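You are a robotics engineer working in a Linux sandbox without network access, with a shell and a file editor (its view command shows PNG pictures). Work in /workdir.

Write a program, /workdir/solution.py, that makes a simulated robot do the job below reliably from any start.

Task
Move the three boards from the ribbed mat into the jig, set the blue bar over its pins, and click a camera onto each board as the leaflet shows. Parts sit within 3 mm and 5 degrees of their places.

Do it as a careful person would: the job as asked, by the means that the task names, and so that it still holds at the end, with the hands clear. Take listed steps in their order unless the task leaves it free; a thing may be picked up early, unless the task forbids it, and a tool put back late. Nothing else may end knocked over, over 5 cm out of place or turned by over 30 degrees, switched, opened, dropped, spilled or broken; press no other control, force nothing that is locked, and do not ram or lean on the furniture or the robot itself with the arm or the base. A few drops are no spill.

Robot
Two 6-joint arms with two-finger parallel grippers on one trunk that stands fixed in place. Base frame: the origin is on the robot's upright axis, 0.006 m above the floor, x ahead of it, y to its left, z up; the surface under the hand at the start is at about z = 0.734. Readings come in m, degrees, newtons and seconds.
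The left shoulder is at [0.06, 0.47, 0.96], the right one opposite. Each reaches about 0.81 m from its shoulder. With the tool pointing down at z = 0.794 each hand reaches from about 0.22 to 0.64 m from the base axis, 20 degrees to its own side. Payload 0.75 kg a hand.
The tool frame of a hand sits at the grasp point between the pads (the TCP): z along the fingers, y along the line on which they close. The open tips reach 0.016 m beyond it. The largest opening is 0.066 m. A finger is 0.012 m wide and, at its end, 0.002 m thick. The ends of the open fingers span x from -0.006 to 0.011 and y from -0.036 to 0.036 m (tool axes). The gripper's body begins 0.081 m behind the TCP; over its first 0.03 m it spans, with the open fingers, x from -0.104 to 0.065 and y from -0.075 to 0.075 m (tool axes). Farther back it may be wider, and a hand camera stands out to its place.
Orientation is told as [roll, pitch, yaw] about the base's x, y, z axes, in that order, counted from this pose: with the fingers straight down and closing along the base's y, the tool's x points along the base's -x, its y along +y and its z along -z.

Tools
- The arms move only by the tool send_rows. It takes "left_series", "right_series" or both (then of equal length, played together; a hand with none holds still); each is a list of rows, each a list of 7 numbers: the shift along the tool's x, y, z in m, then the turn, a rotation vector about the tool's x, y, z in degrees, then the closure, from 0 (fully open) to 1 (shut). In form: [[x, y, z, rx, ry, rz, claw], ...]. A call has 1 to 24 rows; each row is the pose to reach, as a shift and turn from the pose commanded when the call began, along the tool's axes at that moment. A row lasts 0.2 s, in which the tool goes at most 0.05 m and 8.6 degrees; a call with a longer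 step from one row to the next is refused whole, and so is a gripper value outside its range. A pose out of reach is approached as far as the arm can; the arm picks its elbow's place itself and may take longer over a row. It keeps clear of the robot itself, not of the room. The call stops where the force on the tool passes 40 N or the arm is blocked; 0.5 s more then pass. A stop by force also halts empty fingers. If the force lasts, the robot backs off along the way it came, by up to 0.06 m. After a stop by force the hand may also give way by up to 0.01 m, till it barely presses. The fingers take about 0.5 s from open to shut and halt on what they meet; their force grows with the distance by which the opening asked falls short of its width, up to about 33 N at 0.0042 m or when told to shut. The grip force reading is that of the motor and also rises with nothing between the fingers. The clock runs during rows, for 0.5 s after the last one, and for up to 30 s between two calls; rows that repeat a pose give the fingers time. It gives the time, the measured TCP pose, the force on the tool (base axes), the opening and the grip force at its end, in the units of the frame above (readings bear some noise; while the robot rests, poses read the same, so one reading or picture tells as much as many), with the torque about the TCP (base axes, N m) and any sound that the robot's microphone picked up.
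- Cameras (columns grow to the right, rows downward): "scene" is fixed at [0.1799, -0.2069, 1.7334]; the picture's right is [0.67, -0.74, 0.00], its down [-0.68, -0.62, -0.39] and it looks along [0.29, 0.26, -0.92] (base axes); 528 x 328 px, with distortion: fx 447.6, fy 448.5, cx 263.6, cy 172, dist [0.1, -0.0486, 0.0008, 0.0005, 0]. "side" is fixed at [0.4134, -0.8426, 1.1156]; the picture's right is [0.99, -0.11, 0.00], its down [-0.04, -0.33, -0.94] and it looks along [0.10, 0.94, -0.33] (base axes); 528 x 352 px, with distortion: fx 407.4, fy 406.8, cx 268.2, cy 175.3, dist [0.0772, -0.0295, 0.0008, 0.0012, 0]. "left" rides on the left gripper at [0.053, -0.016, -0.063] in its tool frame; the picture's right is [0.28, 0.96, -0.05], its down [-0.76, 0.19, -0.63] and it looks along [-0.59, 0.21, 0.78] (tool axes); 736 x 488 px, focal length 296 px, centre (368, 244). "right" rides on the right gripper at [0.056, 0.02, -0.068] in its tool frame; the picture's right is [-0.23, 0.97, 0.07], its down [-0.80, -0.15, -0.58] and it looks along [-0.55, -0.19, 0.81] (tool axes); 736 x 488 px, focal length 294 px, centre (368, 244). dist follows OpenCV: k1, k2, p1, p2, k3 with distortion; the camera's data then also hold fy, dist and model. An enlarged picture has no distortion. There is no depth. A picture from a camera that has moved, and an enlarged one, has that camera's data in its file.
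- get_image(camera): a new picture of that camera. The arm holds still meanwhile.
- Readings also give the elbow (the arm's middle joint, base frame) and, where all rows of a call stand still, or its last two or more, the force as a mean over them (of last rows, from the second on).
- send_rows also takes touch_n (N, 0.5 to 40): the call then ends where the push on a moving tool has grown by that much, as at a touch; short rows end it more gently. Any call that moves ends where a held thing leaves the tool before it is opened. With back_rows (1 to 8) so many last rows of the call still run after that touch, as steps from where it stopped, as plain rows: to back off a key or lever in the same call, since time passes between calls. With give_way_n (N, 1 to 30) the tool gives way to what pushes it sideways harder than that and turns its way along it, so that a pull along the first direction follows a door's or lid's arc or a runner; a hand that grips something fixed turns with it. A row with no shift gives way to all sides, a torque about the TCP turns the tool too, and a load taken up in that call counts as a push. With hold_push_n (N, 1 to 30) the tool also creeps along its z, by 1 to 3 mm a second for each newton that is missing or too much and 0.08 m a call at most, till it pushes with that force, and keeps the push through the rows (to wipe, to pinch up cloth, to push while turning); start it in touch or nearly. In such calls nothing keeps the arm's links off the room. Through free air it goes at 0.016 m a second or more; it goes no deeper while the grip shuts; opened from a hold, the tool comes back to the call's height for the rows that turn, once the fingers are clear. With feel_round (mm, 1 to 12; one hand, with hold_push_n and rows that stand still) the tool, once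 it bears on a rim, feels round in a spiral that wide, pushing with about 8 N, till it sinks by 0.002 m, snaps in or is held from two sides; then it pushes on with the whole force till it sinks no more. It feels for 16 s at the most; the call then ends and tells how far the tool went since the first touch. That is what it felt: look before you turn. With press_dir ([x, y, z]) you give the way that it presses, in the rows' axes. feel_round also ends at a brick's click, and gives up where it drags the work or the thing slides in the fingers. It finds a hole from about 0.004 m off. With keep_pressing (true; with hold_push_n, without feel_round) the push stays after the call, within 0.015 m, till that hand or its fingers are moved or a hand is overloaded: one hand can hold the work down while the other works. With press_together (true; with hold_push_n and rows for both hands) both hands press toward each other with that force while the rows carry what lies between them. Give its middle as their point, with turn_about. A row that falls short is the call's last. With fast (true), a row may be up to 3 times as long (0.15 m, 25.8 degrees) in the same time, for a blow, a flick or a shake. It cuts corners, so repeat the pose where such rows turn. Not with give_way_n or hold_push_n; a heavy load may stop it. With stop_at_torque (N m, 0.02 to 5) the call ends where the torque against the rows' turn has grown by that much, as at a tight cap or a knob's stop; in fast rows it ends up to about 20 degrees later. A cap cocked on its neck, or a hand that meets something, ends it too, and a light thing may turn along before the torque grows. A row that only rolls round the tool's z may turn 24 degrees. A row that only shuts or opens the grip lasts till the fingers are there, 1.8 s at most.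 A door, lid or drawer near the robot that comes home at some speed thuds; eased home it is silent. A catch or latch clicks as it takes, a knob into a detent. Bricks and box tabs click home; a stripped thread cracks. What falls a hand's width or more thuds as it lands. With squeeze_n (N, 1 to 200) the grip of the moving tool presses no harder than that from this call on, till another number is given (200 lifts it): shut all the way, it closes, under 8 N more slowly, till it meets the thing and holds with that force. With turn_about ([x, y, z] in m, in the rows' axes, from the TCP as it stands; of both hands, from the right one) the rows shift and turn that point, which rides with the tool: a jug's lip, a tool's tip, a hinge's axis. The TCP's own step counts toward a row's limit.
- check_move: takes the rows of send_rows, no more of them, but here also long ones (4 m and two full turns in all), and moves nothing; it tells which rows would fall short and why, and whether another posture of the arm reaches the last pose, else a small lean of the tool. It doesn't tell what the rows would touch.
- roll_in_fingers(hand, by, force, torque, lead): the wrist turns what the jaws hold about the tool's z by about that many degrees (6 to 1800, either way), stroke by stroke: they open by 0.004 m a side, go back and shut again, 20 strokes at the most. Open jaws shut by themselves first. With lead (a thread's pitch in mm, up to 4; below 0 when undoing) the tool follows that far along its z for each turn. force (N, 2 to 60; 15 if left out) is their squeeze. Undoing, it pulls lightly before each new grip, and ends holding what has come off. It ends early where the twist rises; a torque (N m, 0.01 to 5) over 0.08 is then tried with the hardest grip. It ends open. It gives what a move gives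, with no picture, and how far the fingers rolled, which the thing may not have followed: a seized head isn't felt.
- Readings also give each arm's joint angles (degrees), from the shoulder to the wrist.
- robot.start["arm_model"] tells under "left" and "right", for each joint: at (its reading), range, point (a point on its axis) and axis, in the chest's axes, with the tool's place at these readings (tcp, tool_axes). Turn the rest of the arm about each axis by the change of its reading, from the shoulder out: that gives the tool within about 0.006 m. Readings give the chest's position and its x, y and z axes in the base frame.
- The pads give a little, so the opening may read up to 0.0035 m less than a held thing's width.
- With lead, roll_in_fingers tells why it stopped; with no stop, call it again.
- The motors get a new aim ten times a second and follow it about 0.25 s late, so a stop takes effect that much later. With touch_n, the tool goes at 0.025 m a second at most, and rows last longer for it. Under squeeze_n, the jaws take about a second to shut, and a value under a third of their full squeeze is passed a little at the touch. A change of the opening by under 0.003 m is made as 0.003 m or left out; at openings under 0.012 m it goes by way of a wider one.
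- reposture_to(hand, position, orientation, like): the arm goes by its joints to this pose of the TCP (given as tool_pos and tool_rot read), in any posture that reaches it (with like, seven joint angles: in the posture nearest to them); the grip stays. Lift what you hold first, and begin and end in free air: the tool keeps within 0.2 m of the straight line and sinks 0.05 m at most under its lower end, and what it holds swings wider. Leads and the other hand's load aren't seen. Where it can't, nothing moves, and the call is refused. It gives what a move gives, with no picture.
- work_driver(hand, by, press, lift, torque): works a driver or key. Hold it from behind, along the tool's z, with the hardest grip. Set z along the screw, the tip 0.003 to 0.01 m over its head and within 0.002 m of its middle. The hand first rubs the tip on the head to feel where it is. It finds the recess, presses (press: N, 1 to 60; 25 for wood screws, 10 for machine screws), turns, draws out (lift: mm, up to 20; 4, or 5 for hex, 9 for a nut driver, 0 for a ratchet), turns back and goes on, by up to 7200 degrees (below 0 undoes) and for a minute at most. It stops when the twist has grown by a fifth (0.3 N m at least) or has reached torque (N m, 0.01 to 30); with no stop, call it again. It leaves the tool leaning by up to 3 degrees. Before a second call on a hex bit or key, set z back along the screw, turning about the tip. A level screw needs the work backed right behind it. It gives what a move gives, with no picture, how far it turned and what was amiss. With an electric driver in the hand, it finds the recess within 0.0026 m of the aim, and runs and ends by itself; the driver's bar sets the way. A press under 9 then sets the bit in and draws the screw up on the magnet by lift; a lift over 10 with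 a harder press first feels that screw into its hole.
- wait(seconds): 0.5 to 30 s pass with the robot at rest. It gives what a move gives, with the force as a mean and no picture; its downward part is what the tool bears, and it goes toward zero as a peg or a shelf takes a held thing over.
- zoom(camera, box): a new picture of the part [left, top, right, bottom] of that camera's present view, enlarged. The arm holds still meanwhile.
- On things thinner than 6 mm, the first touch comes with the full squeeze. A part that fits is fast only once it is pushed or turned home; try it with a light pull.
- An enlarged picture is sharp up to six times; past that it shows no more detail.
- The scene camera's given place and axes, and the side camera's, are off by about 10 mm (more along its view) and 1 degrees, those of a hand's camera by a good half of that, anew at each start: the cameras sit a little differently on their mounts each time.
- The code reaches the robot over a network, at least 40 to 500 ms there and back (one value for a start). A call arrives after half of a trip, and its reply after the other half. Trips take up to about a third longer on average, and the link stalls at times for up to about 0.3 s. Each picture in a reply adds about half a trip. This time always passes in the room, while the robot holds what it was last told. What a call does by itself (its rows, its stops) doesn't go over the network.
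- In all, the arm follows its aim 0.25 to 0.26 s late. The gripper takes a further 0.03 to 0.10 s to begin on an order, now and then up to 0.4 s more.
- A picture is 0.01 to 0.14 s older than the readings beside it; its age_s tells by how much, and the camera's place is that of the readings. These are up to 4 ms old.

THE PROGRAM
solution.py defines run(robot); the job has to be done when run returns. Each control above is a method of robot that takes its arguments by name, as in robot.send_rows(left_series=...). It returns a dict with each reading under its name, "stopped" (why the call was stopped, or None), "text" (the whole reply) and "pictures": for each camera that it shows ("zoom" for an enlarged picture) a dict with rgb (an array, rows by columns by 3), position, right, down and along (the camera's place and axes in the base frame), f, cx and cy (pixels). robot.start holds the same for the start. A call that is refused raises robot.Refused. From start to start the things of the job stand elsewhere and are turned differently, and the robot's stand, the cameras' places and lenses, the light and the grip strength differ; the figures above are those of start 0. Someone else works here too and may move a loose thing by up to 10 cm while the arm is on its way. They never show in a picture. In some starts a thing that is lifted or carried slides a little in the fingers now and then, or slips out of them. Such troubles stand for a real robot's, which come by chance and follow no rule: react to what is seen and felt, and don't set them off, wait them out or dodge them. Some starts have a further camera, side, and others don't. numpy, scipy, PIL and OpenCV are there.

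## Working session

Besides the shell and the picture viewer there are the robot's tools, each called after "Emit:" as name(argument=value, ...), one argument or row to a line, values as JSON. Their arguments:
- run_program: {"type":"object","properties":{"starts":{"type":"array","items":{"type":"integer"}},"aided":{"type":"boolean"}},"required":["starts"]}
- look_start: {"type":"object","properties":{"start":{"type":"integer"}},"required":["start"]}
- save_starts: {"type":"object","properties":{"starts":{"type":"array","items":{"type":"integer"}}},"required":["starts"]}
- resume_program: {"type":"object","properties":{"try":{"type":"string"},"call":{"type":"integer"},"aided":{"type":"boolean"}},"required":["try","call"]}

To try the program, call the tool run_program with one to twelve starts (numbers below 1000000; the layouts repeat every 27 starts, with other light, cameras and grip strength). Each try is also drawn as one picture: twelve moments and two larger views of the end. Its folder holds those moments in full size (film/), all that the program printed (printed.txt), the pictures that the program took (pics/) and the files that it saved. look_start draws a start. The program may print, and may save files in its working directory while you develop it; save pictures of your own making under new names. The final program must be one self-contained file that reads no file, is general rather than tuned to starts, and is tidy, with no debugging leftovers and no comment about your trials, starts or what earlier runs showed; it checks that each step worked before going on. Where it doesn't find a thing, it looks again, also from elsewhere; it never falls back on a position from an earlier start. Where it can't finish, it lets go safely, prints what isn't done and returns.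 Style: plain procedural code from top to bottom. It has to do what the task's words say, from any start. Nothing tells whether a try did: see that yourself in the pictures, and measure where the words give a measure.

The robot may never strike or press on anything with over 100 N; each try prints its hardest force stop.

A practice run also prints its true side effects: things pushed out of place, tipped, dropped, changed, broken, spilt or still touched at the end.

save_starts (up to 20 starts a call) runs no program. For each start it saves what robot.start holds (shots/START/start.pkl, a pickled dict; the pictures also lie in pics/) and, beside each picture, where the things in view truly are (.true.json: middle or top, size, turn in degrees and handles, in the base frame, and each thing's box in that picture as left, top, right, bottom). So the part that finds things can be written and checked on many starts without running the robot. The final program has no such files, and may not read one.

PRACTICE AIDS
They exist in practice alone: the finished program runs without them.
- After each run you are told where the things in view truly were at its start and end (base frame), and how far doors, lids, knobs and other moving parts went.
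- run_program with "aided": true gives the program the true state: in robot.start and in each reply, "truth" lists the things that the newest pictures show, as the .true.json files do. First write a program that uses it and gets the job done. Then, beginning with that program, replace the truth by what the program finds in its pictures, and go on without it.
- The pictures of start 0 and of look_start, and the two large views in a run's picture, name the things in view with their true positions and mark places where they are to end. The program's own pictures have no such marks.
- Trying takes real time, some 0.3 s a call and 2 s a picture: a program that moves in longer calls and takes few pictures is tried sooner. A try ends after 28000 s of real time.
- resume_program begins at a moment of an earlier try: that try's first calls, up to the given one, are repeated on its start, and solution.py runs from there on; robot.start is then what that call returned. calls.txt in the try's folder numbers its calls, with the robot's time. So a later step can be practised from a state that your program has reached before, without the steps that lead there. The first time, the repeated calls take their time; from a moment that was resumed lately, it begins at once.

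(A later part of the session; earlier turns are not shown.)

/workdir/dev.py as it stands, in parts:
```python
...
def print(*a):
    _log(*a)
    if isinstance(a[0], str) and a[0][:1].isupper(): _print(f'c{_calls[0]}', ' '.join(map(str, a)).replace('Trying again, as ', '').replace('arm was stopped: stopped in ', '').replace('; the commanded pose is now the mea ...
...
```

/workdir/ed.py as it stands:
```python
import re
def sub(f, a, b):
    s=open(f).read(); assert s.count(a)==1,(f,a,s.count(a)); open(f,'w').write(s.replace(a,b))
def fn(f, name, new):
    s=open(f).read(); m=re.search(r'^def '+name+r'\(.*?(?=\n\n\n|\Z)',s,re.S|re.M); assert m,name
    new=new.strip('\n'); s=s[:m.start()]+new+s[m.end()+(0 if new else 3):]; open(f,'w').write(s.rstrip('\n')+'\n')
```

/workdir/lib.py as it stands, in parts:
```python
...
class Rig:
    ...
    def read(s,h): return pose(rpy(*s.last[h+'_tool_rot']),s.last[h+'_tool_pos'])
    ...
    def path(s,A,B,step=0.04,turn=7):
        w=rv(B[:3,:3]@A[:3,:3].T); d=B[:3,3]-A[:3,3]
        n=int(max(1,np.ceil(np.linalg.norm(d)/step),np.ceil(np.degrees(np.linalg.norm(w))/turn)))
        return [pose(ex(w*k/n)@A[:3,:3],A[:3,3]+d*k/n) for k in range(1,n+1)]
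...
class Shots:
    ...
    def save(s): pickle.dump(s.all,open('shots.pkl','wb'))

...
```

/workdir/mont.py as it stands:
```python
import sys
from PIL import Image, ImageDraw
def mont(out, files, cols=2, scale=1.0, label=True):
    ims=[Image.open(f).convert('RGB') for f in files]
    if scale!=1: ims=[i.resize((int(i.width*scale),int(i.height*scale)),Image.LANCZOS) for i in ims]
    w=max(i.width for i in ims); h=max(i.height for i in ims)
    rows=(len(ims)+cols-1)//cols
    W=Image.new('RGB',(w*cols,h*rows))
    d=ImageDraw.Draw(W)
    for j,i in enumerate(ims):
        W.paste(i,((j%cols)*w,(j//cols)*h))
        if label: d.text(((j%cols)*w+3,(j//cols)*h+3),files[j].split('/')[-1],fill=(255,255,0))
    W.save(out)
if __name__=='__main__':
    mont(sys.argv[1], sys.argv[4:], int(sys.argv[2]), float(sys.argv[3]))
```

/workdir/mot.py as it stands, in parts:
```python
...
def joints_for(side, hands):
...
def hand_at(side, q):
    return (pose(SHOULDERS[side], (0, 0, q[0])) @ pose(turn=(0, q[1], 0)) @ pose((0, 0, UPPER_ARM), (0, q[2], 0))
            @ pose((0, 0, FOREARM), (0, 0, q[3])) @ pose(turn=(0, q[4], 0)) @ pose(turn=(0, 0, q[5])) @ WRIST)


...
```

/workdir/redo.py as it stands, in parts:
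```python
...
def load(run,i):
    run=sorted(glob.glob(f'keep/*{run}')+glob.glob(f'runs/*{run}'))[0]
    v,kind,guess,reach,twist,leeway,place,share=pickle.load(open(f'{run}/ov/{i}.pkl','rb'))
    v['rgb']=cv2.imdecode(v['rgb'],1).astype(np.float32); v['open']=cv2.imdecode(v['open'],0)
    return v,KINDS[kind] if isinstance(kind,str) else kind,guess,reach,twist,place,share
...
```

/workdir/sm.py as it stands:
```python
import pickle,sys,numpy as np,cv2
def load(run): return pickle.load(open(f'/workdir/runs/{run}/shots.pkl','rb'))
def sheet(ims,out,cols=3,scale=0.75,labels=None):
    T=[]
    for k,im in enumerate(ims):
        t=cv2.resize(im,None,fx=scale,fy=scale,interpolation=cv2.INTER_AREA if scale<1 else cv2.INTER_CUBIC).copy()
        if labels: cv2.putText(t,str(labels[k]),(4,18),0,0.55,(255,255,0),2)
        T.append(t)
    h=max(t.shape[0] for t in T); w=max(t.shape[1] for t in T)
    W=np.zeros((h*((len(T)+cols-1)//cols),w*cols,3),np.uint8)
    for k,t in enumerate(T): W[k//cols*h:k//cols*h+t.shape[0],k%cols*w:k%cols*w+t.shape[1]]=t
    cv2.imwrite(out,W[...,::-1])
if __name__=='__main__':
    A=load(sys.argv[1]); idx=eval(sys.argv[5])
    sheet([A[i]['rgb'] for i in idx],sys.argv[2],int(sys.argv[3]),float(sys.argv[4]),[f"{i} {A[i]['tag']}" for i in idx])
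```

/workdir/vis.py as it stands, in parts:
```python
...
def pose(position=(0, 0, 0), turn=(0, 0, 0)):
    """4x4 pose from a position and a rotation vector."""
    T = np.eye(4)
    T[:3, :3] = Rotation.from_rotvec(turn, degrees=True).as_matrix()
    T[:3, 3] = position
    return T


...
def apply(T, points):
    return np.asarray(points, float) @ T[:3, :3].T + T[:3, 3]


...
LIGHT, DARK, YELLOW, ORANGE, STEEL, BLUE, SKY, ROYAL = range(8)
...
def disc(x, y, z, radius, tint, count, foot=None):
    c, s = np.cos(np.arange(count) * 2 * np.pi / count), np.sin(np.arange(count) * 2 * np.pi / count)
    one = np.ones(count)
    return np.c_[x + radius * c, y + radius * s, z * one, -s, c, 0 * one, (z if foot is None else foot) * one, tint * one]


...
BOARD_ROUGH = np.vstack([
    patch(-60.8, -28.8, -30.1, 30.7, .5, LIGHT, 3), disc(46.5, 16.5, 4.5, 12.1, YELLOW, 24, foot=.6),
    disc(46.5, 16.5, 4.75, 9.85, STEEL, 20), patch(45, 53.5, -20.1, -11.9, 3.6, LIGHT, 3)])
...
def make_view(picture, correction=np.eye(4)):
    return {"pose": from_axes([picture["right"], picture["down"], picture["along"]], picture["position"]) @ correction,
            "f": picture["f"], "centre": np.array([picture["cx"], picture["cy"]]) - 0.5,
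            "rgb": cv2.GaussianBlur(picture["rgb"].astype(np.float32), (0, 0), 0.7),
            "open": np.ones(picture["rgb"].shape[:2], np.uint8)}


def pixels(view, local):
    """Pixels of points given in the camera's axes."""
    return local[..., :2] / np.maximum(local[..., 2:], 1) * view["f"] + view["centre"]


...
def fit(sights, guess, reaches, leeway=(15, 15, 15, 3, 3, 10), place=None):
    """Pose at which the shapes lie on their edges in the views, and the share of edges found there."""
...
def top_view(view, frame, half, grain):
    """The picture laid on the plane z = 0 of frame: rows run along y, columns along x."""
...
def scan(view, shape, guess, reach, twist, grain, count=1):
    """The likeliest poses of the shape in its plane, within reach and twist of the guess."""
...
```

View /workdir/v/a.png

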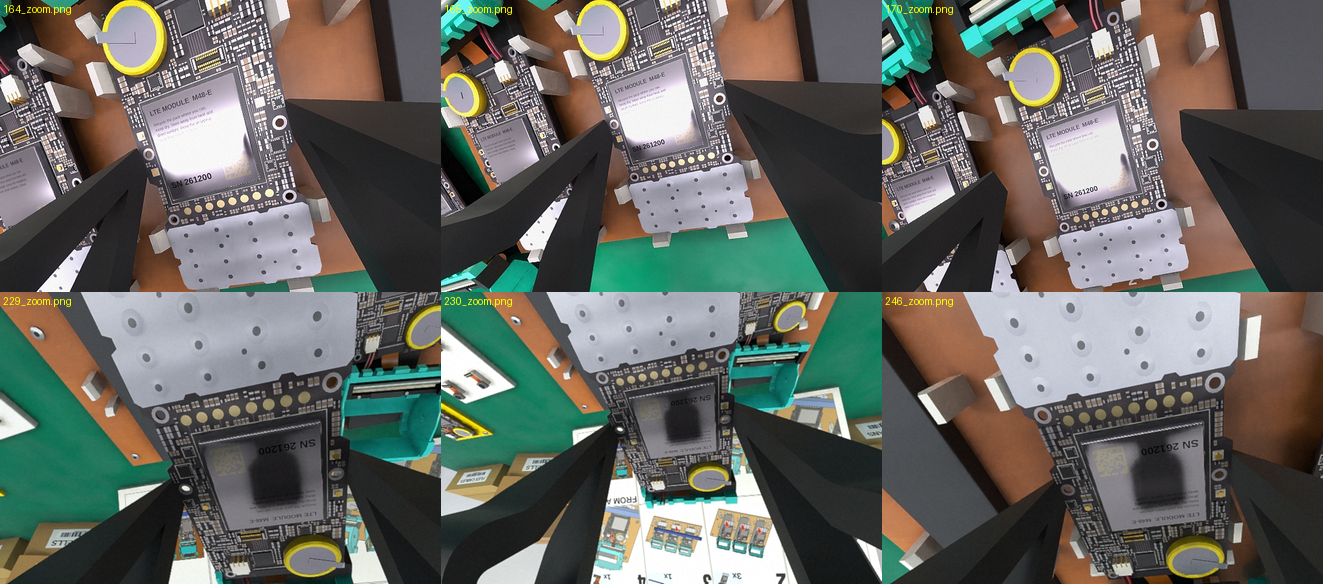

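```bash
cd /workdir && rm -rf keep/tilt keep/tilt8; mkdir -p keep/tilt; python - <<'E'
import json,glob,shutil,os
for r in ('3','8'):
    out=[]
    for f in sorted(glob.glob(f'runs/035_start{r}/pics/*_zoom.json')):
        j=json.load(open(f)); n=os.path.basename(f)[:3]
        if j['position'][2]>1.02 and int(n)>35:
            out.append((n,round(j['f']))); shutil.copy(f,f'keep/tilt/{r}_{n}.json'); shutil.copy(f[:-4]+'png',f'keep/tilt/{r}_{n}.png')
    print(r,*[f'{a}:{b}' for a,b in out])
E
python mont.py v/a.png 3 0.6 keep/035_start8/ov/11.jpg $(ls keep/tilt/8_*.png | head -2) $(ls keep/tilt/3_*.png | head -3)
```

```text
3 201:436 203:468 205:429 207:437 209:389 211:441 214:450 216:607 218:427 220:256 221:876 224:283 225:1292 226:1063 229:283 230:1695 231:1695 233:283 234:1695 237:299 239:256 240:1182 243:256 244:869 247:283 248:1695 249:1697 252:256 253:1522 256:283 257:1217 261:256 262:885 265:283 266:1320 267:1028 269:283 270:1696 271:1697 273:283 274:1696 278:297 280:256 281:1200 283:256 284:893 287:283 288:1696 289:1695 293:256 294:1533 297:283 298:1224 301:256 302:856 305:283 306:1323 307:1030 310:283 311:1696 312:1695 314:283 315:1696 318:300 320:256 321:1173 323:256 324:878 325:965 328:283 329:1695 330:1696 334:256 335:1533 338:283 339:1222 342:256 343:880 346:283 347:1314 348:1023 351:283 352:1696 353:1697 355:283 356:1695 359:298 361:256 362:1189 364:256 365:899 368:283 369:1697 370:1695 374:256 375:1517 378:283 379:1218 382:256 383:857 386:283 387:1334 389:283 390:1696 391:1697 393:283 394:1695 398:300 400:256 401:1186 403:256 404:878 407:283 408:1695 409:1696 410:1695 411:1696 414:256 415:1533 419:283 420:1195 423:256 424:870 427:283 428:1323 429:1024 431:283 432:1695 433:1695 435:283 436:1695 439:300 442:256 443:1176 445:256 446:1042 447:911 448:968 449:895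 452:283 453:1696 454:1696 457:256 458:1517 461:283 462:1219 465:256 466:858 470:283 471:1314 472:1048 474:283 475:1695 476:1696 478:283 479:1696 482:299 484:256 485:1179 487:256 488:882 489:1054 490:866 493:283 494:1696 495:1695 499:256 500:1532 503:283 504:1224 507:256 508:861 511:283 512:1304 513:1051 515:283 516:1696 517:1695 519:283 520:1697 523:298 526:256 527:1176 529:256 530:962 533:283 534:1695 535:1696 538:256 539:1494 542:283 543:1224 546:256 547:851 550:283 551:1325 554:283 555:1695 556:1696 558:283 559:1696 562:300 564:256 565:1178 567:256 568:877 571:283 572:1695 573:1696 576:256 577:1533 580:283 581:1213 585:256 586:858 587:1532 590:283 591:1312 592:1036 594:283 595:1695 596:1696 598:283 599:1695 602:299 604:256 605:1184 607:256 608:891 611:283 612:1697 613:1697 616:256 617:1518 621:283 622:1216 625:256 626:856 629:283 630:1330 632:283 633:1695 634:1695 636:283 637:1697 640:300 642:256 643:1188 645:256 646:1035 647:906 648:890 649:961 652:283 653:1697 654:1695 655:1697 659:256 660:1506 663:283 664:1212
8 064:469 067:463 069:618 072:496 074:504 077:485 079:574 080:1819 083:483 084:1831 086:784 264:320 265:1176 268:305 269:1570 270:1213 272:327 274:305 275:1828 276:1802 280:329 281:1256 283:325 284:1826 286:320 289:305 292:320 296:305 297:1497 300:320 301:1130 304:305 305:1571 306:1208 308:328 310:305 311:1831 315:329 316:1262 318:326 320:320 323:305 326:320 329:305 330:1482 334:320 335:1133 338:305 339:1565 340:1203 342:326 344:305 345:1828 348:327 349:1267 351:326 352:1813 355:320 358:305 361:320 364:305 365:1490 368:320 369:1163 373:305 374:1580 375:1228 377:326 379:305 380:1830 381:1797 384:327 385:1258 387:324 389:320 390:1919 393:305 397:320 398:1696 401:305 402:1499 405:320 406:1144 409:305 410:1220 412:326 414:305 415:1830 416:1804 420:327 421:1265 423:326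 425:320 428:305 431:320 434:305 435:1491 438:320 439:1143 443:305 444:1536 445:1200 447:327 448:1831 450:305 451:1828 452:1812 455:328 456:1260 458:325 460:320 463:305 467:320 470:305 471:1502 474:320 475:1149 478:305 479:1562 480:1208 482:325 484:305 485:1830 488:329 489:1252 491:324 492:1810 495:320 498:305 501:320 504:305 505:1506 508:320 509:1108 512:305 513:1547 514:1207 516:326 518:305 519:1828 523:328 524:1264 526:327 528:320 531:305 534:320 535:1612 538:305 539:1481 542:320 543:1161 546:305 547:1571 548:1221 551:326 553:305 554:1828 555:1789 558:327 559:1263 561:328 562:1818 563:1763 565:320 568:305 571:320 572:1615 575:305 576:1481 579:320 580:1138 584:305 585:1567 586:1209 588:326 590:305 591:1830 594:327 595:1259 597:323 599:320 602:305 605:320 606:1617 609:305 610:1487 614:320 615:1163 616:1617 619:305 620:1600 621:1228 623:327 625:305 626:1830 627:1762 630:327 631:1261 633:332 634:1822 636:320 637:1919 640:305 643:320 644:1619 647:305 648:1491 652:320 653:1132 656:305 657:1531 658:1197 660:326 662:305 663:1830 664:1802 667:328 668:1262 670:326 671:1810 673:320 674:1919 677:305 680:320 683:305 684:1482
```

View /workdir/v/a.png

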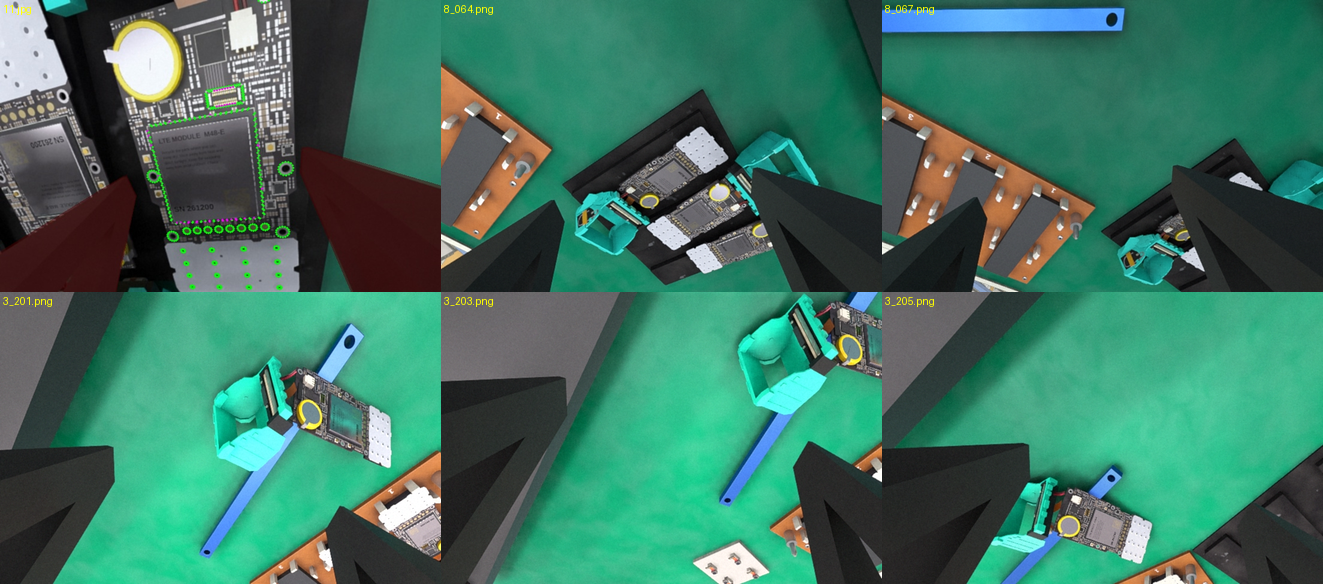

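```bash
cd /workdir && cat > tilt.py <<'E'
from redo import *
import json,time
from PIL import Image
def view_of(n):
    j=json.load(open(f'keep/tilt/{n}.json')); j['rgb']=np.array(Image.open(f'keep/tilt/{n}.png').convert('RGB')); return make_view(j)
LIES=[pose((-45,0,0),(0,0,flip))@pose(turn=(roll,-pitch,0))@pose((45,0,0)) for flip in (0,180) for pitch in (0,15,30) for roll in (0,15,-15)]
ims=[];lab=[]
for n,bench in (('3_201',738),('3_205',738),('3_207',738),('3_229',738),('8_064',740),('8_264',740),('8_280',740),('8_265',740)):
    v=view_of(n); e=v['pose'][:3,3]; d=v['pose'][:3,:3]@np.r_[((368,244)-v['centre'])/v['f'],1]; c=e+d*(bench+20-e[2])/d[2]
    t=time.time(); res=[]
    for g in scan(v,BOARD_ROUGH,pose(c),150 if v['f']>350 else 300,180,1.5 if v['f']>350 else 2.25,6):
        r=[fit([(v,BOARD_ROUGH)],g@l,1.5*np.array([6,4,3,2,1.4,1]),(15,15,8,4,4,10)) for l in LIES]
        k=int(np.argmax([s for p,s in r])); res.append((r[k][1],r[0][1],r[k][0]))
    print(n,f'{time.time()-t:.1f}s',*[f"{s:.2f}/{s0:.2f}t{np.degrees(np.arccos(p[2,2])):.0f}" for s,s0,p in res])
    im=v['rgb'].astype(np.uint8)
    for s,s0,p in res:
        if s>.55:
            for x,y in pixels(v,apply(inv(v['pose'])@p,BOARD_ROUGH[:,:3])): cv2.circle(im,(int(x),int(y)),1,(255,0,0),-1)
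    ims.append(im);lab.append(n)
sheet(ims,'v/a.png',4,.54,lab)
E
python tilt.py
```

```text
3_201 0.6s 0.26/0.22t15 0.26/0.25t15 0.29/0.23t21 0.29/0.24t15 0.21/0.20t15 0.16/0.12t33
3_205 0.6s 0.50/0.43t23 0.29/0.21t34 0.37/0.36t16 0.25/0.16t34 0.40/0.32t1 0.36/0.36t1
3_207 0.6s 0.29/0.26t2 0.34/0.21t34 0.35/0.20t30 0.32/0.17t15 0.23/0.18t2 0.27/0.18t15
3_229 0.6s 0.74/0.74t2 0.75/0.75t3 0.64/0.64t2 0.72/0.47t2 0.73/0.51t3 0.54/0.54t15
8_064 0.6s 0.90/0.90t2 0.83/0.54t15 0.90/0.51t2 0.53/0.53t0 0.83/0.30t15 0.38/0.37t21
8_264 0.6s 0.49/0.49t1 0.70/0.70t2 0.52/0.42t34 0.42/0.39t33 0.44/0.23t27 0.46/0.24t23
8_280 0.6s 0.79/0.76t16 0.80/0.80t2 0.74/0.74t0 0.88/0.39t16 0.36/0.36t1 0.74/0.45t0
8_265 0.6s 0.70/0.65t15 0.72/0.48t14 0.70/0.47t14 0.75/0.67t19 0.47/0.22t1 0.70/0.55t16
```

View /workdir/v/a.png

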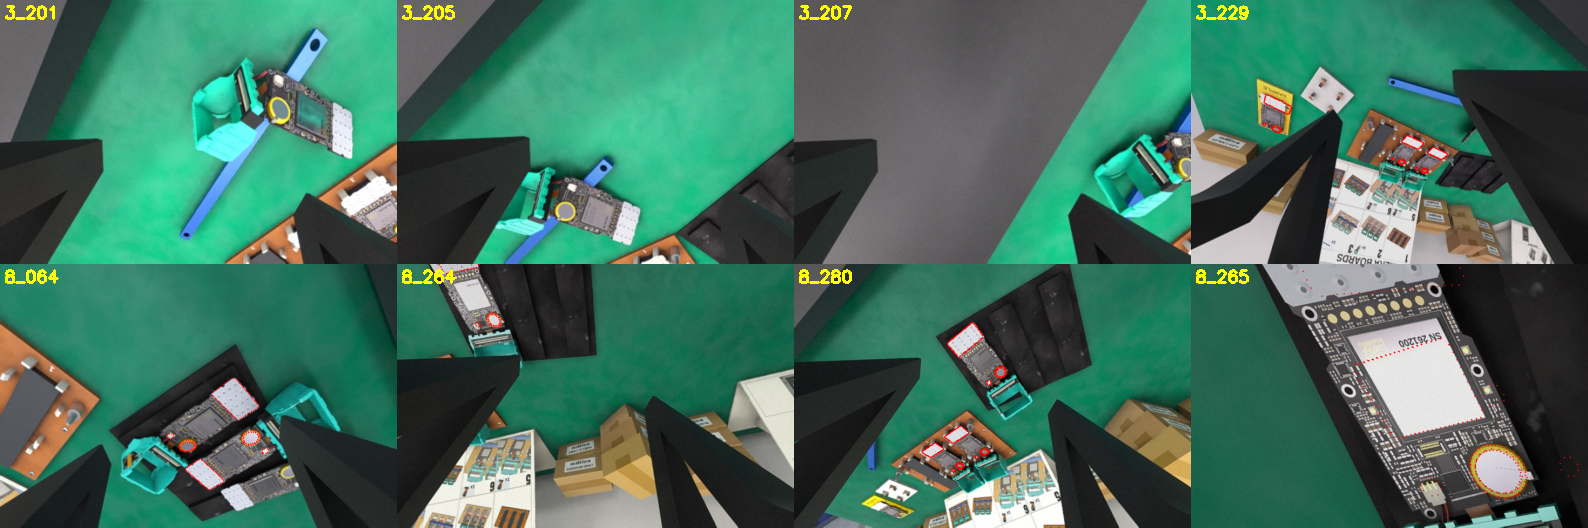

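```bash
cd /workdir && grep -m3 "board discover\|board grasp r32" keep/035_start3/log.txt | cut -c1-50;  grep -m1 "board grasp r32" keep/035_start[38]/log.txt | cut -c1-70; cat > tilt2.py <<'E'
from redo import *
import json,time,glob
from PIL import Image
def view_of(n):
    j=json.load(open(f'keep/tilt/{n}.json')); j['rgb']=np.array(Image.open(f'keep/tilt/{n}.png').convert('RGB')); return make_view(j)
def marks_in(view):
    spots, looks = cv2.SIFT_create(contrastThreshold=.02).detectAndCompute(np.uint8(view["rgb"].mean(2)), view["open"])
    return cv2.KeyPoint_convert(spots), looks
def marks_on(view,place):
    at,looks=marks_in(view); T=inv(place)@view['pose']; rays=np.c_[(at-view['centre'])/view['f'],np.ones(len(at))]@T[:3,:3].T
    p=T[:3,3]-rays*T[2,3]/rays[:,2:]; on=(abs(p[:,:2])<(60,30)).all(1); return p[on],looks[on]
def recognise(view,marks):
    at,looks=marks_in(view); pairs=[(a.queryIdx,a.trainIdx) for a,b in cv2.BFMatcher().knnMatch(marks[1],looks,2) if a.distance<.8*b.distance]
    if len(pairs)<6: return None,0,len(pairs)
    i,j=np.array(pairs).T
    ok,r,t,inl=cv2.solvePnPRansac(marks[0][i],(at[j]-view['centre'])/view['f'],np.eye(3),None,iterationsCount=2000,reprojectionError=2/view['f'],flags=cv2.SOLVEPNP_AP3P)
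    return (view['pose']@pose(t[:,0],np.degrees(r[:,0])),len(inl),len(pairs)) if ok else (None,0,len(pairs))
for run,names in (('3','201 203 205 207 220 224 233 239 243 252 256'),('8','064 264 280 265 281 300')):
  for tid in eval(sys.argv[1]):
    v,kind,guess,reach,twist,place,share=load('035_start'+run,tid)
    if kind['name']!='board': continue
    m=marks_on(v,place); o=[]
    for n in names.split():
        w=view_of(f'{run}_{n}'); p,k,c=recognise(w,m)
        if p is None: o.append(f'{n}:-/{c}'); continue
        p2,s=fit([(w,BOARD_ROUGH)],p,1.5*np.array([4,3,2,1.4,1]),(15,15,8,2,2,10))
        o.append(f'{n}:{k}/{c} q{s:.2f} t{np.degrees(np.arccos(p2[2,2])):.0f} z{p2[2,3]:.0f}')
    print(run,tid,len(m[0]),' | '.join(o))
E
python tilt2.py "(1,2,8)"
```

```text
  #1 c11 board discover r7.5 q0.92 d[-1.8  1.1 -3.
  #2 c12 board discover r7.5 q0.89 d[-1.6  0.1 -4.
  #3 c13 board discover r7.5 q0.89 d[ 1.3  0.7 -3.
keep/035_start3/log.txt:  #7 c23 board grasp r32 q0.86 d[-14.8  -5.6  
keep/035_start8/log.txt:  #8 c25 board grasp r32 q0.88 d[12.8  1.3 -1./workdir/vis.py:161: RuntimeWarning: invalid value encountered in divide
  along /= norm(along, axis=1, keepdims=True)
numpy/linalg/_linalg.py:2431: RuntimeWarning: invalid value encountered in det
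  r = _umath_linalg.det(a, signature=signature)
Traceback (most recent call last):
  File "/workdir/tilt2.py", line 26, in <module>
    p2,s=fit([(w,BOARD_ROUGH)],p,1.5*np.array([4,3,2,1.4,1]),(15,15,8,2,2,10))
         ~~~^^^^^^^^^^^^^^^^^^^^^^^^^^^^^^^^^^^^^^^^^^^^^^^^^^^^^^^^^^^^^^^^^^
  File "/workdir/vis.py", line 182, in fit
    normal, pull, hits = np.diag(stiffness), stiffness * np.r_[drift[:3, 3], turn_of(drift)], []
                                                                             ~~~~~~~^^^^^^^
  File "/workdir/vis.py", line 28, in turn_of
    return Rotation.from_matrix(T[:3, :3]).as_rotvec(degrees=True)
           ~~~~~~~~~~~~~~~~~~~~^^^^^^^^^^^
  File "scipy/spatial/transform/_rotation.pyx", line 1159, in scipy.spatial.transform._rotation.Rotation.from_matrix
numpy.linalg.LinAlgError: SVD did not converge
```

```bash
cd /workdir && sed -i 's/if ok else (None/if ok and np.isfinite(t).all() and 60<t[2,0]<1000 else (None/' tilt2.py && python tilt2.py "(1,2,7,8,9)" 2>&1 | tail -12
```

```text
3 1 1731 201:8/72 q0.14 t43 z784 | 203:-/62 | 205:15/93 q0.82 t52 z780 | 207:-/50 | 220:-/42 | 224:-/38 | 233:-/57 | 239:-/69 | 243:-/89 | 252:-/39 | 256:-/64
3 2 1723 201:-/61 | 203:6/48 q0.04 t113 z890 | 205:16/92 q0.25 t57 z796 | 207:-/42 | 220:-/44 | 224:-/43 | 233:-/48 | 239:-/34 | 243:-/63 | 252:-/44 | 256:-/45
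3 7 1100 201:-/37 | 203:-/22 | 205:11/54 q0.45 t52 z786 | 207:5/33 q0.24 t149 z701 | 220:-/17 | 224:-/25 | 233:-/33 | 239:-/25 | 243:5/37 q0.01 t127 z815 | 252:5/29 q0.32 t131 z936 | 256:5/28 q0.24 t94 z1015
3 8 1721 201:-/60 | 203:-/57 | 205:9/90 q0.80 t50 z781 | 207:6/58 q0.04 t96 z847 | 220:-/44 | 224:-/41 | 233:-/48 | 239:-/36 | 243:5/54 q0.25 t118 z1016 | 252:6/40 q0.38 t39 z764 | 256:-/47
3 9 2021 201:-/63 | 203:7/75 q0.28 t120 z987 | 205:8/75 q0.13 t63 z804 | 207:-/58 | 220:-/45 | 224:-/44 | 233:-/60 | 239:-/54 | 243:-/65 | 252:-/53 | 256:-/66
8 1 2003 064:-/83 | 264:45/140 q0.16 t68 z794 | 280:14/72 q0.28 t49 z798 | 265:333/534 q0.06 t69 z772 | 281:165/297 q0.35 t63 z771 | 300:43/138 q0.12 t67 z792
8 2 1498 064:-/55 | 264:30/115 q0.14 t67 z787 | 280:19/82 q0.36 t62 z805 | 265:170/317 q0.15 t70 z793 | 281:175/289 q0.26 t61 z782 | 300:42/92 q0.21 t70 z798
8 8 1436 064:6/68 q0.20 t130 z995 | 264:25/104 q0.03 t80 z776 | 280:17/47 q0.75 t8 z759 | 265:62/130 q0.06 t71 z763 | 281:221/301 q0.36 t62 z757 | 300:29/108 q0.02 t77 z774
8 9 1676 064:10/67 q0.46 t16 z759 | 264:14/96 q0.34 t86 z772 | 280:13/62 q0.79 t15 z761 | 265:74/153 q0.11 t69 z749 | 281:252/349 q0.32 t63 z740 | 300:17/88 q0.79 t17 z779
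```

```bash
cd /workdir && for d in keep/03[125]_*; do echo -n "$(basename $d): "; awk '/ (board|bar|camera) (grasp|check_hold) /{k=$3} / grasp r32 /{n[$3]++} /!!.*left the tool/{printf "SLIP-%s@%s(%s) ",k,$2,$(NF-9)} /not in the fingers/{printf "nohold-%s ",k} END{print "| grasps", n["board"], n["bar"], n["camera"]}' $d/log.txt; done; grep -h "left the tool" keep/035_start3/log.txt | head -2
```

```text
031_start10: SLIP-@43(the) SLIP-@220(the) nohold- | grasps   
031_start13: | grasps   
031_start14: SLIP-@373(the) | grasps   
031_start26: SLIP-@236(the) SLIP-@315(the) | grasps   
032_start13: | grasps   
032_start14: SLIP-@393(the) | grasps   
032_start15: | grasps   
032_start24: | grasps   
032_start26: SLIP-@107(the) SLIP-@312(the) | grasps   
032_start3: SLIP-@311(the) | grasps   
035_start12: | grasps 6 1 3
035_start13: | grasps 6 1 4
035_start15: | grasps 4 1 3
035_start20: | grasps 7  
035_start24: | grasps 5 1 1
035_start3: SLIP-board@159(the) | grasps 4  
035_start6: | grasps 8 1 4
035_start8: nohold-board | grasps 5  
    !! 159 [] stopped in row 14 (left hand): the held thing left the tool; the commanded pose is now the measured one
Trying again, as the left arm was stopped: stopped in row 14 (left hand): the held thing left the tool; the commanded pose is now the measured one
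```

```bash
cd /workdir && cat > nud.py <<'E'
from job import *
import pickle,glob,sys
np.set_printoptions(suppress=True,precision=2,linewidth=200)
R=[]
for f in sorted(sum((glob.glob(f'keep/{p}_*/moves.pkl') for p in sys.argv[1:]),[])):
    M=pickle.load(open(f,'rb'))
    for p,m in zip(M,M[1:]):
        if m['step']==1 and m['free']:
            a0,a1=joints_for(m['side'],np.array([m['aim0'],m['aim1']]))
            miss=(hand_at(m['side'],m['q1'])-hand_at(m['side'],m['want'][-1]))[:3,3]
            R.append([*(a1-a0),*(m['q1']-m['want'][-1]),*m['q0'],p['step'],*m['trim'],norm(miss[:2]),miss[2],*(m['want'][-1]-m['q0'])])
R=np.array(R); R=R[abs(R[:,6:12]).max(1)<3]; np.save('nud.npy',R); print(len(R))
for first in (1,0):
  for b0,b1 in ((0,42),(42,60),(60,130)):
    for lo,hi in ((-9,-1),(-1,0),(0,.4),(.4,1.5),(1.5,9)):
        s=R[(R[:,1]>lo)&(R[:,1]<=hi)&(R[:,14]>b0)&(R[:,14]<=b1)&((R[:,18]>1)==first)]
        if len(s)>3: print('first' if first else 'later',f'bend{b0}',f'dsh{lo}..{hi}',len(s),'mean',s[:,[7,8,10]].mean(0),'sd',s[:,[7,8,10]].std(0),'miss',s[:,25:27].mean(0),s[:,26].std().round(2))
E
python nud.py 035 036 037 038
```

```text
612
first bend0 dsh0.4..1.5 63 mean [-0.27  0.24 -0.04] sd [0.48 0.6  0.4 ] miss [1.41 1.8 ] 3.14
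first bend42 dsh0.4..1.5 28 mean [ 0.04 -0.02 -0.02] sd [0.14 0.22 0.29] miss [ 1.06 -0.31] 1.1
first bend60 dsh0.4..1.5 46 mean [ 0.03 -0.01 -0.06] sd [0.12 0.1  0.18] miss [ 1.04 -0.19] 0.86
later bend0 dsh-9..-1 41 mean [-0.01 -0.16  0.08] sd [0.27 0.42 0.35] miss [1.56 1.08] 1.79
later bend0 dsh-1..0 47 mean [-0.2   0.2  -0.12] sd [0.31 0.37 0.29] miss [1.73 1.52] 3.05
later bend0 dsh0..0.4 124 mean [-0.32  0.22 -0.06] sd [0.45 0.41 0.25] miss [1.3  2.58] 3.54
later bend0 dsh0.4..1.5 18 mean [-0.13  0.1  -0.06] sd [0.34 0.27 0.25] miss [1.53 1.03] 3.03
later bend0 dsh1.5..9 37 mean [-0.03  0.22 -0.13] sd [0.19 0.4  0.3 ] miss [ 1.26 -0.86] 1.51
later bend42 dsh-9..-1 15 mean [-0.06 -0.11 -0.04] sd [0.16 0.26 0.22] miss [1.67 1.01] 1.33
later bend42 dsh-1..0 12 mean [-0.12  0.04 -0.07] sd [0.16 0.14 0.12] miss [2.66 1.32] 1.69
later bend42 dsh0..0.4 32 mean [-0.16  0.13 -0.04] sd [0.32 0.2  0.18] miss [1.06 1.16] 2.92
later bend42 dsh0.4..1.5 23 mean [ 0.02 -0.04  0.09] sd [0.15 0.13 0.24] miss [0.99 0.08] 1.08
later bend42 dsh1.5..9 11 mean [-0.01  0.08 -0.06] sd [0.19 0.09 0.26] miss [ 1.42 -0.31] 1.52
later bend60 dsh-9..-1 17 mean [ 0.05 -0.03 -0.09] sd [0.11 0.12 0.22] miss [ 1.26 -0.38] 1.03
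later bend60 dsh-1..0 6 mean [ 0.03 -0.01  0.04] sd [0.07 0.04 0.21] miss [ 1.   -0.31] 0.7
later bend60 dsh0..0.4 29 mean [ 0.02 -0.01 -0.02] sd [0.12 0.07 0.22] miss [ 0.95 -0.15] 0.86
later bend60 dsh0.4..1.5 43 mean [-0.01 -0.01  0.01] sd [0.12 0.08 0.18] miss [0.89 0.09] 0.86
later bend60 dsh1.5..9 9 mean [-0.04  0.1  -0.08] sd [0.09 0.12 0.19] miss [ 0.99 -0.25] 0.96
```

```bash
cd /workdir && sed -n '42,46p' runs/035_start8/calls.txt | cut -c1-200; sed -n '11,15p;29,34p' keep/035_start8/log.txt | cut -c1-120; python mont.py v/a.png 3 0.7 keep/035_start8/ov/8.jpg keep/035_start8/ov/9.jpg keep/tilt/8_281.png
```

```text
42 70.5 s send_rows
43 71.9 s send_rows
44 73.9 s send_rows
45 75.3 s send_rows
46 77.9 s send_rows
plan board [380.4 141.7 767.1] cost 19.1 left lean 10 flip ('spot', [290.0, -75.0, 746.0], -45)
plan board [372.9 223.9 762.5] cost 19.0 left lean 10 flip ('spot', [290.0, -75.0, 746.0], -45)
plan board [357.9  72.6 760. ] cost 8.0 right lean 15 flip 
  #8 c25 board grasp r32 q0.88 d[12.8  1.3 -1.6] [-0.6 -1.  -0.6]
  #9 c27 board grasp r8 q0.93 d[0.7 0.4 0.2] [-0.2  0.1  0. ]
    out c46 moved [-0.   1.9 30.7] w65.5
  #12 c64 board discover r7.5 q0.14 d[ 8.4  9.5 -0.7] [  -0.7   -0.1 -174.2]
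  #13 c67 board discover r7.5 q0.02 d[ 4.6 -1.9  0. ] [ -0.3   0.7 175.9]
plan board [380.4 141.7 767.1] cost 19.1 left lean 10 flip ('spot', [290.0, -75.0, 746.0], -45)
plan board [372.9 223.9 762.5] cost 19.0 left lean 10 flip ('spot', [290.0, -75.0, 746.0], -45)
  #14 c72 board grasp r32 q0.89 d[ -6.  -10.9  -2.1] [-0.3  0.2  1.8]
```

View /workdir/v/a.png

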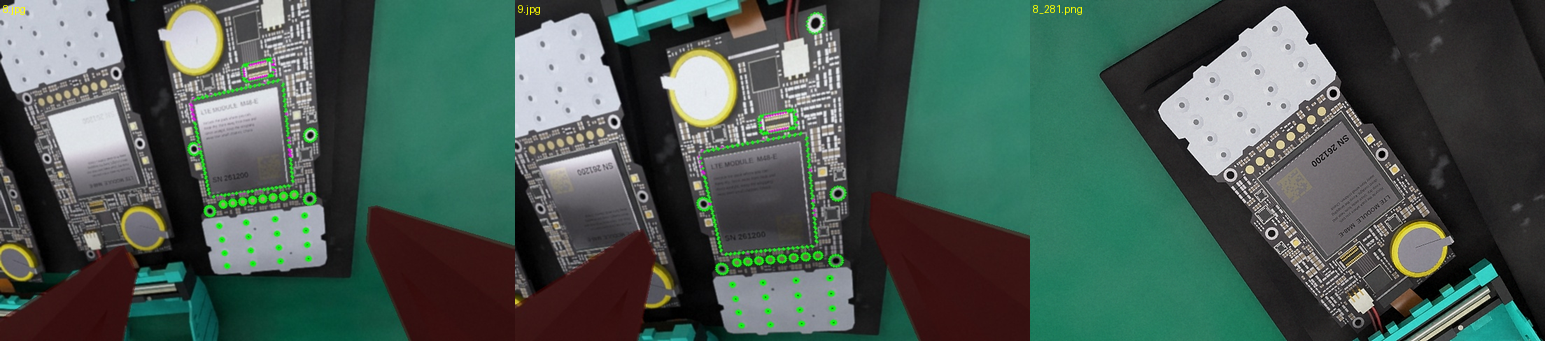

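```bash
cd /workdir && python - <<'E'
from job import *
import pickle,glob
np.set_printoptions(suppress=True,precision=1,linewidth=200)
for d in sorted(glob.glob('keep/03[25]_*')):
    o={}
    for f in glob.glob(d+'/state*.pkl'):
        for t in pickle.load(open(f,'rb'))['things']:
            if 'grip' in t: o.setdefault(t['side'][0]+'-'+t['kind'][:3],[]).append(t['grip'][1,3]*(1 if t['grip'][1,1]>0 else -1))
    print(d[5:],*[f'{k}{np.array(v)}' for k,v in sorted(o.items())])
E
for s in 8 12 6; do echo $s $(grep -A8 "board grasp r2 " keep/035_start$s/log.txt | awk '/grasp r2/{f=1} f&&/check_hold/{sub(/.* d\[/,"[");sub(/\].*/,"]");print;f=0}'); done
```

```text
032_start13 l-boa[-0.4] l-cam[0.1] r-bar[-0.] r-boa[-0.5 -0.5] r-cam[-0. -0.]
032_start14 r-bar[0.] r-boa[ 0.5 -0.5 -0.5] r-cam[ 0.1  0.   0.  -0.3]
032_start15 l-bar[-0.2] l-boa[-0.4 -0.4 -0.4 -0.4 -0.4] r-boa[-0.5 -0.5]
032_start24 l-boa[-0.5 -0.5 -0.4 -0.4 -0.5]
032_start26 l-boa[-0.5] l-cam[-0.] r-bar[0.2] r-boa[-0.5 -0.5] r-cam[-0.1 -0.1]
032_start3 l-boa[-0.5] r-bar[0.1 0.2] r-boa[-0.5 -0.5]
035_start12 r-bar[-0.3] r-boa[-0.5  0.4  0.4] r-cam[ 0. -0.  0.]
035_start13 l-boa[-0.4] l-cam[0.1] r-bar[-0.4] r-boa[-0.4 -0.5] r-cam[-0.  -0.  -0.1]
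035_start15 l-bar[0.2] l-boa[-0.4 -0.4] l-cam[0.1] r-boa[-0.5] r-cam[-0.   0.  -0.   0.  -0.   0.  -0.   0.1 -0.1 -0.   0.   0.1]
035_start20 l-boa[-0.5] r-boa[-0.5 -0.5 -0.5 -0.5 -0.5 -0.5 -0.5 -0.5 -0.5 -0.5]
035_start24 l-boa[-0.5] r-bar[-0.1] r-boa[-0.5 -0.5] r-cam[-0.  -0.  -0.   0.  -0.   0.   0.   0.1 -0.  -0.1 -0.  -0. ]
035_start3 l-boa[-0.5] r-boa[-0.5]
035_start6 r-bar[-0.2] r-boa[ 0.5 -0.5 -0.5] r-cam[ 0.  -0.1 -0. ]
035_start8 r-boa[ 0.5 -0.4]
8 [-0.1 -1.2 0. ] [-0.1 0.1 0.3] [-0.7 0.1 0.1] [ 0. -0.3 -0. ]
12 [-4.2 -0.7 0.5] [ 1. -0.6 0.1] [-0.3 -1.2 0.1] [ 0.1 -0.5 0.3] [ 0.2 -0.5 0. ] [-0.5 -0.7 0.4]
6 [ 0.1 -1.1 0. ] [-0.4 0.6 0.3] [-0.2 -0. 0.3] [ 0. -0.2 0.2] [-0.1 0.1 0. ] [ 0.3 -0.5 0.2] [ 0.2 -0.3 0.2]
```

```bash
cd /workdir && cat > tilt3.py <<'E'
from redo import *
import json,time,glob
from PIL import Image
def view_of(n):
    j=json.load(open(f'keep/tilt/{n}.json')); j['rgb']=np.array(Image.open(f'keep/tilt/{n}.png').convert('RGB')); return make_view(j)
def yellow(rgb):
    red, green, blue = np.moveaxis(rgb, -1, 0)
    return (blue < 0.58 * green) & (red > 0.9 * green) & (red < 1.24 * green)
def coin_planes(view):
    rings = cv2.dilate(np.uint8(yellow(view["rgb"])), np.ones((3, 3)))
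    for ring in cv2.findContours(rings, cv2.RETR_EXTERNAL, cv2.CHAIN_APPROX_NONE)[0]:
        hull = cv2.convexHull(ring)
        if len(hull) > 8 and 150 < cv2.contourArea(hull):
            middle,(a,b),angle=cv2.fitEllipse(hull); a-=1; b-=1
            tilt=np.arccos(a/b/np.hypot(1,1/6))+np.arctan(1/6) if a/b<.97 else 0
            corners = (cv2.boxPoints((middle,(b*np.cos(tilt),b),angle)) - view["centre"]) / view["f"]
            square=12.1*np.array([(-1,-1,0),(-1,1,0),(1,1,0),(1,-1,0)])
            _, turns, shifts, _ = cv2.solvePnPGeneric(square, corners, np.eye(3), None, flags=cv2.SOLVEPNP_IPPE)
            for turn,shift in zip(turns,shifts): yield view["pose"] @ pose(shift[:,0], np.degrees(turn[:,0]))@pose((0,0,-2.5))
ims=[];lab=[]
for n in '3_201 3_203 3_205 3_220 3_224 3_239 3_243 3_252 8_064 8_264 8_280 8_300'.split():
    v=view_of(n); o=[]; im=v['rgb'].astype(np.uint8); im[yellow(v['rgb'])]=(255,0,255); t=time.time()
    for c in coin_planes(v):
        if not 700<c[2,3]<900 or c[2,2]<.3: continue
        g=scan(v,BOARD_ROUGH,c,55,180,1.5)[0]
        p,s=fit([(v,BOARD_ROUGH)],g,1.5*np.array([4,3,2,1.4,1]),(15,15,8,2,2,10))
        o.append(f'z{c[2,3]:.0f}t{np.degrees(np.arccos(c[2,2])):.0f}>q{s:.2f}t{np.degrees(np.arccos(p[2,2])):.0f}')
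        if s>.55:
            for x,y in pixels(v,apply(inv(v['pose'])@p,BOARD_ROUGH[:,:3])): cv2.circle(im,(int(x),int(y)),1,(255,0,0),-1)
    print(n,f'{time.time()-t:.1f}',*o); ims.append(im); lab.append(n)
sheet(ims[:8],'v/a.png',4,.54,lab)
E
python tilt3.py
```

```text
3_201 0.1 z831t50>q0.64t50 z831t54>q0.45t55
3_203 0.1 z833t50>q0.36t50 z834t69>q0.45t69
3_205 0.1 z835t14>q0.23t14 z836t68>q0.39t68
3_220 0.1 z822t66>q0.36t66 z821t27>q0.37t27
3_224 0.2 z888t19>q0.42t19 z835t7>q0.38t7 z837t14>q0.30t14
3_239 0.1 z827t56>q0.68t55 z826t29>q0.29t29
3_243 0.0
3_252 0.1 z701t30>q0.38t29
8_064 0.1 z808t17>q0.38t17
8_264 0.1 z770t65>q0.30t65 z770t43>q0.29t42
8_280 0.1 z810t33>q0.32t34 z810t16>q0.35t16
8_300 0.1 z767t55>q0.34t55
```

```bash
cd /workdir && python - <<'E'
from ed import *
fn('tilt3.py','coin_planes','''def coin_planes(view):
    rings = cv2.dilate(np.uint8(yellow(view["rgb"])), np.ones((3, 3)))
    for ring in cv2.findContours(rings, cv2.RETR_EXTERNAL, cv2.CHAIN_APPROX_NONE)[0]:
        middle, radius = cv2.minEnclosingCircle(ring)
        position = apply(view["pose"], np.r_[middle - view["centre"], view["f"]] * 12.2 / (radius - 1.4))
        if 700 < position[2] < 900:
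            for tilt in product((0, 20, -20, 40, -40), repeat=2):
                yield fit([(view, COIN)], pose(position, (*tilt, 0)) @ pose((0, 0, -3)), (3, 2, 1.4, 1), (9, 9, 30, 9, 9, 1))[0]
COIN=np.vstack([disc(0,0,4.5,12.1,YELLOW,24,foot=.6),disc(0,0,4.75,9.85,STEEL,20)])
''') if 0 else None
s=open('tilt3.py').read()
a=s.index('def coin_planes'); b=s.index('ims=[]')
s=s[:a]+'''def coin_planes(view):
    rings = cv2.dilate(np.uint8(yellow(view["rgb"])), np.ones((3, 3)))
    for ring in cv2.findContours(rings, cv2.RETR_EXTERNAL, cv2.CHAIN_APPROX_NONE)[0]:
        middle, radius = cv2.minEnclosingCircle(ring)
        position = apply(view["pose"], np.r_[middle - view["centre"], view["f"]] * 12.2 / (radius - 1.4))
        if 720 < position[2] < 880:
            for tilt in product((0, 20, -20, 40, -40), repeat=2):
                yield fit([(view, COIN)], pose(position, (*tilt, 0)) @ pose((0, 0, -3)), (3, 2, 1.4, 1), (9, 9, 30, 9, 9, 1))[0]
COIN=np.vstack([disc(0,0,4.5,12.1,YELLOW,24,foot=.6),disc(0,0,4.75,9.85,STEEL,20)])
'''+s[b:]
s=s.replace("o.append(f'z","o.append(f'q{s:.2f} z").replace(">q{s:.2f}t",">t").replace(",*o)",",len(o)//25,*sorted(o)[::-1][:4],sep=' | ')")
open('tilt3.py','w').write(s)
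E
python tilt3.py
```

```text
3_201 | 1.8 | 1 | q0.46 z824t47>t47 | q0.40 z833t45>t45 | q0.38 z831t53>t54 | q0.34 z808t20>t20
3_203 | 1.8 | 1 | q0.62 z829t53>t53 | q0.58 z827t47>t47 | q0.52 z829t20>t21 | q0.47 z829t42>t42
3_205 | 1.7 | 1 | q0.52 z815t41>t42 | q0.43 z816t55>t55 | q0.43 z811t31>t31 | q0.39 z810t45>t45
3_220 | 3.4 | 2 | q0.58 z785t20>t21 | q0.57 z777t16>t15 | q0.53 z774t26>t26 | q0.50 z771t39>t39
3_224 | 3.4 | 2 | q0.55 z827t45>t44 | q0.54 z832t41>t41 | q0.49 z831t45>t45 | q0.49 z829t41>t41
3_239 | 1.7 | 1 | q0.68 z773t4>t3 | q0.60 z774t19>t19 | q0.55 z769t46>t46 | q0.54 z774t15>t15
3_243 | 3.4 | 2 | q0.54 z734t20>t20 | q0.51 z748t2>t1 | q0.51 z736t45>t46 | q0.50 z735t40>t39
3_252 | 6.6 | 4 | q0.64 z768t6>t6 | q0.62 z838t44>t44 | q0.58 z840t43>t43 | q0.58 z762t44>t45
8_064 | 1.7 | 1 | q0.47 z797t27>t27 | q0.42 z796t46>t47 | q0.42 z796t38>t38 | q0.42 z793t21>t21
8_264 | 3.3 | 2 | q0.88 z776t16>t17 | q0.73 z782t44>t45 | q0.62 z776t42>t42 | q0.49 z792t44>t45
8_280 | 5.1 | 3 | q0.83 z773t22>t22 | q0.69 z758t13>t13 | q0.67 z784t6>t5 | q0.62 z754t31>t31
8_300 | 1.7 | 1 | q0.85 z776t16>t16 | q0.62 z776t42>t42 | q0.56 z799t55>t56 | q0.49 z790t53>t52
```

```bash
cd /workdir && cat > tilt2.py <<'E'
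from redo import *
import json,time,glob
from PIL import Image
def view_of(n):
    j=json.load(open(f'keep/tilt/{n}.json')); j['rgb']=np.array(Image.open(f'keep/tilt/{n}.png').convert('RGB')); return make_view(j)
def marks_in(image, shown):
    spots, looks = cv2.SIFT_create(sigma=SIG).detectAndCompute(np.uint8(image.mean(2)), shown)
    return [(np.array(spot.pt), np.sqrt(looks[i] / looks[i].sum())) for i, spot in enumerate(spots)]
def marks_on(view, place, half):
    marks = []
    for turn, stretch in ((0, 1), (0, 1.7), (45, 1.7), (90, 1.7), (135, 1.7)):
        slant = pose(turn=(0, 0, turn)) @ np.diag([stretch, 1, 1, 1])
        marks += [(apply(slant, np.r_[at * G - np.ceil(70/G)*G, 0]), looks) for at, looks in marks_in(*top_view(view, place @ slant, (70, 70), G))]
    return [mark for mark in marks if all(abs(mark[0][:2]) < half)]
def recognise(view, marks):
    (points, known), (at, seen) = (map(np.array, zip(*some)) for some in (marks, marks_in(view["rgb"], view["open"])))
    likeness = seen @ known.T
    best = np.argsort(-likeness.max(1))[:N]
    points, at = points[likeness.argmax(1)[best]], at[best]
    agree = cv2.findHomography(points[:, :2], at, cv2.USAC_PROSAC, 2.5, maxIters=20000)[1]
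    if agree is None or agree.sum() < 7: return [], 0
    agree=agree[:,0]>0
    _, turns, shifts, _ = cv2.solvePnPGeneric(points[agree], (at[agree] - view["centre"]) / view["f"], np.eye(3), None, flags=cv2.SOLVEPNP_IPPE)
    return [view["pose"] @ pose(shift[:, 0], np.degrees(turn[:, 0])) for turn, shift in zip(turns, shifts)], agree.sum()
SIG,G,N=eval(sys.argv[2])
for run,names in (('3','201 203 205 220 224 239 252'),('8','064 264 280 265 281 300')):
  for tid in eval(sys.argv[1]):
    v,kind,guess,reach,twist,place,share=load('035_start'+run,tid)
    if kind['name']!='board': continue
    m=marks_on(v,place,(60,30)); o=[]
    for n in names.split():
        w=view_of(f'{run}_{n}'); ps,k=recognise(w,m)
        if not ps: o.append(f'{n}:-'); continue
        p2,s=max((fit([(w,BOARD_ROUGH)],p,1.5*np.array([4,3,2,1.4,1]),(15,15,8,2,2,10)) for p in ps),key=lambda r:r[1])
        o.append(f'{n}:{k} q{s:.2f} t{np.degrees(np.arccos(p2[2,2])):.0f}')
    print(run,tid,len(m),' | '.join(o))
E
python tilt2.py "(1,2)" "1.6,.5,150";python tilt2.py "(1,2)" "1.2,.6,150"
```

```text
3 1 1536 201:11 q0.24 t129 | 203:9 q0.18 t108 | 205:16 q0.16 t154 | 220:11 q0.18 t162 | 224:11 q0.23 t169 | 239:8 q0.40 t71 | 252:11 q0.14 t80
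3 2 1483 201:10 q0.23 t72 | 203:9 q0.19 t87 | 205:11 q0.13 t114 | 220:8 q0.30 t104 | 224:9 q0.38 t46 | 239:8 q0.23 t130 | 252:13 q0.22 t77
8 1 1110 064:9 q0.18 t122 | 264:12 q0.02 t117 | 280:17 q0.24 t157 | 265:7 q0.18 t99 | 281:15 q0.12 t74 | 300:11 q0.23 t103
8 2 775 064:11 q0.19 t161 | 264:15 q0.02 t123 | 280:15 q0.34 t166 | 265:7 q0.38 t138 | 281:17 q0.37 t123 | 300:13 q0.22 t102
3 1 1743 201:14 q0.25 t90 | 203:10 q0.13 t109 | 205:18 q0.27 t133 | 220:9 q0.18 t99 | 224:11 q0.20 t123 | 239:7 q0.28 t89 | 252:12 q0.14 t144
3 2 1791 201:12 q0.22 t72 | 203:9 q0.23 t126 | 205:12 q0.28 t123 | 220:9 q0.33 t63 | 224:10 q0.38 t80 | 239:8 q0.27 t99 | 252:17 q0.26 t170
8 1 1251 064:10 q0.30 t64 | 264:14 q0.29 t137 | 280:17 q0.25 t160 | 265:8 q0.20 t82 | 281:11 q0.26 t111 | 300:12 q0.36 t169
8 2 841 064:7 q0.18 t120 | 264:15 q0.29 t126 | 280:22 q0.24 t151 | 265:8 q0.30 t124 | 281:13 q0.27 t107 | 300:14 q0.37 t148
```

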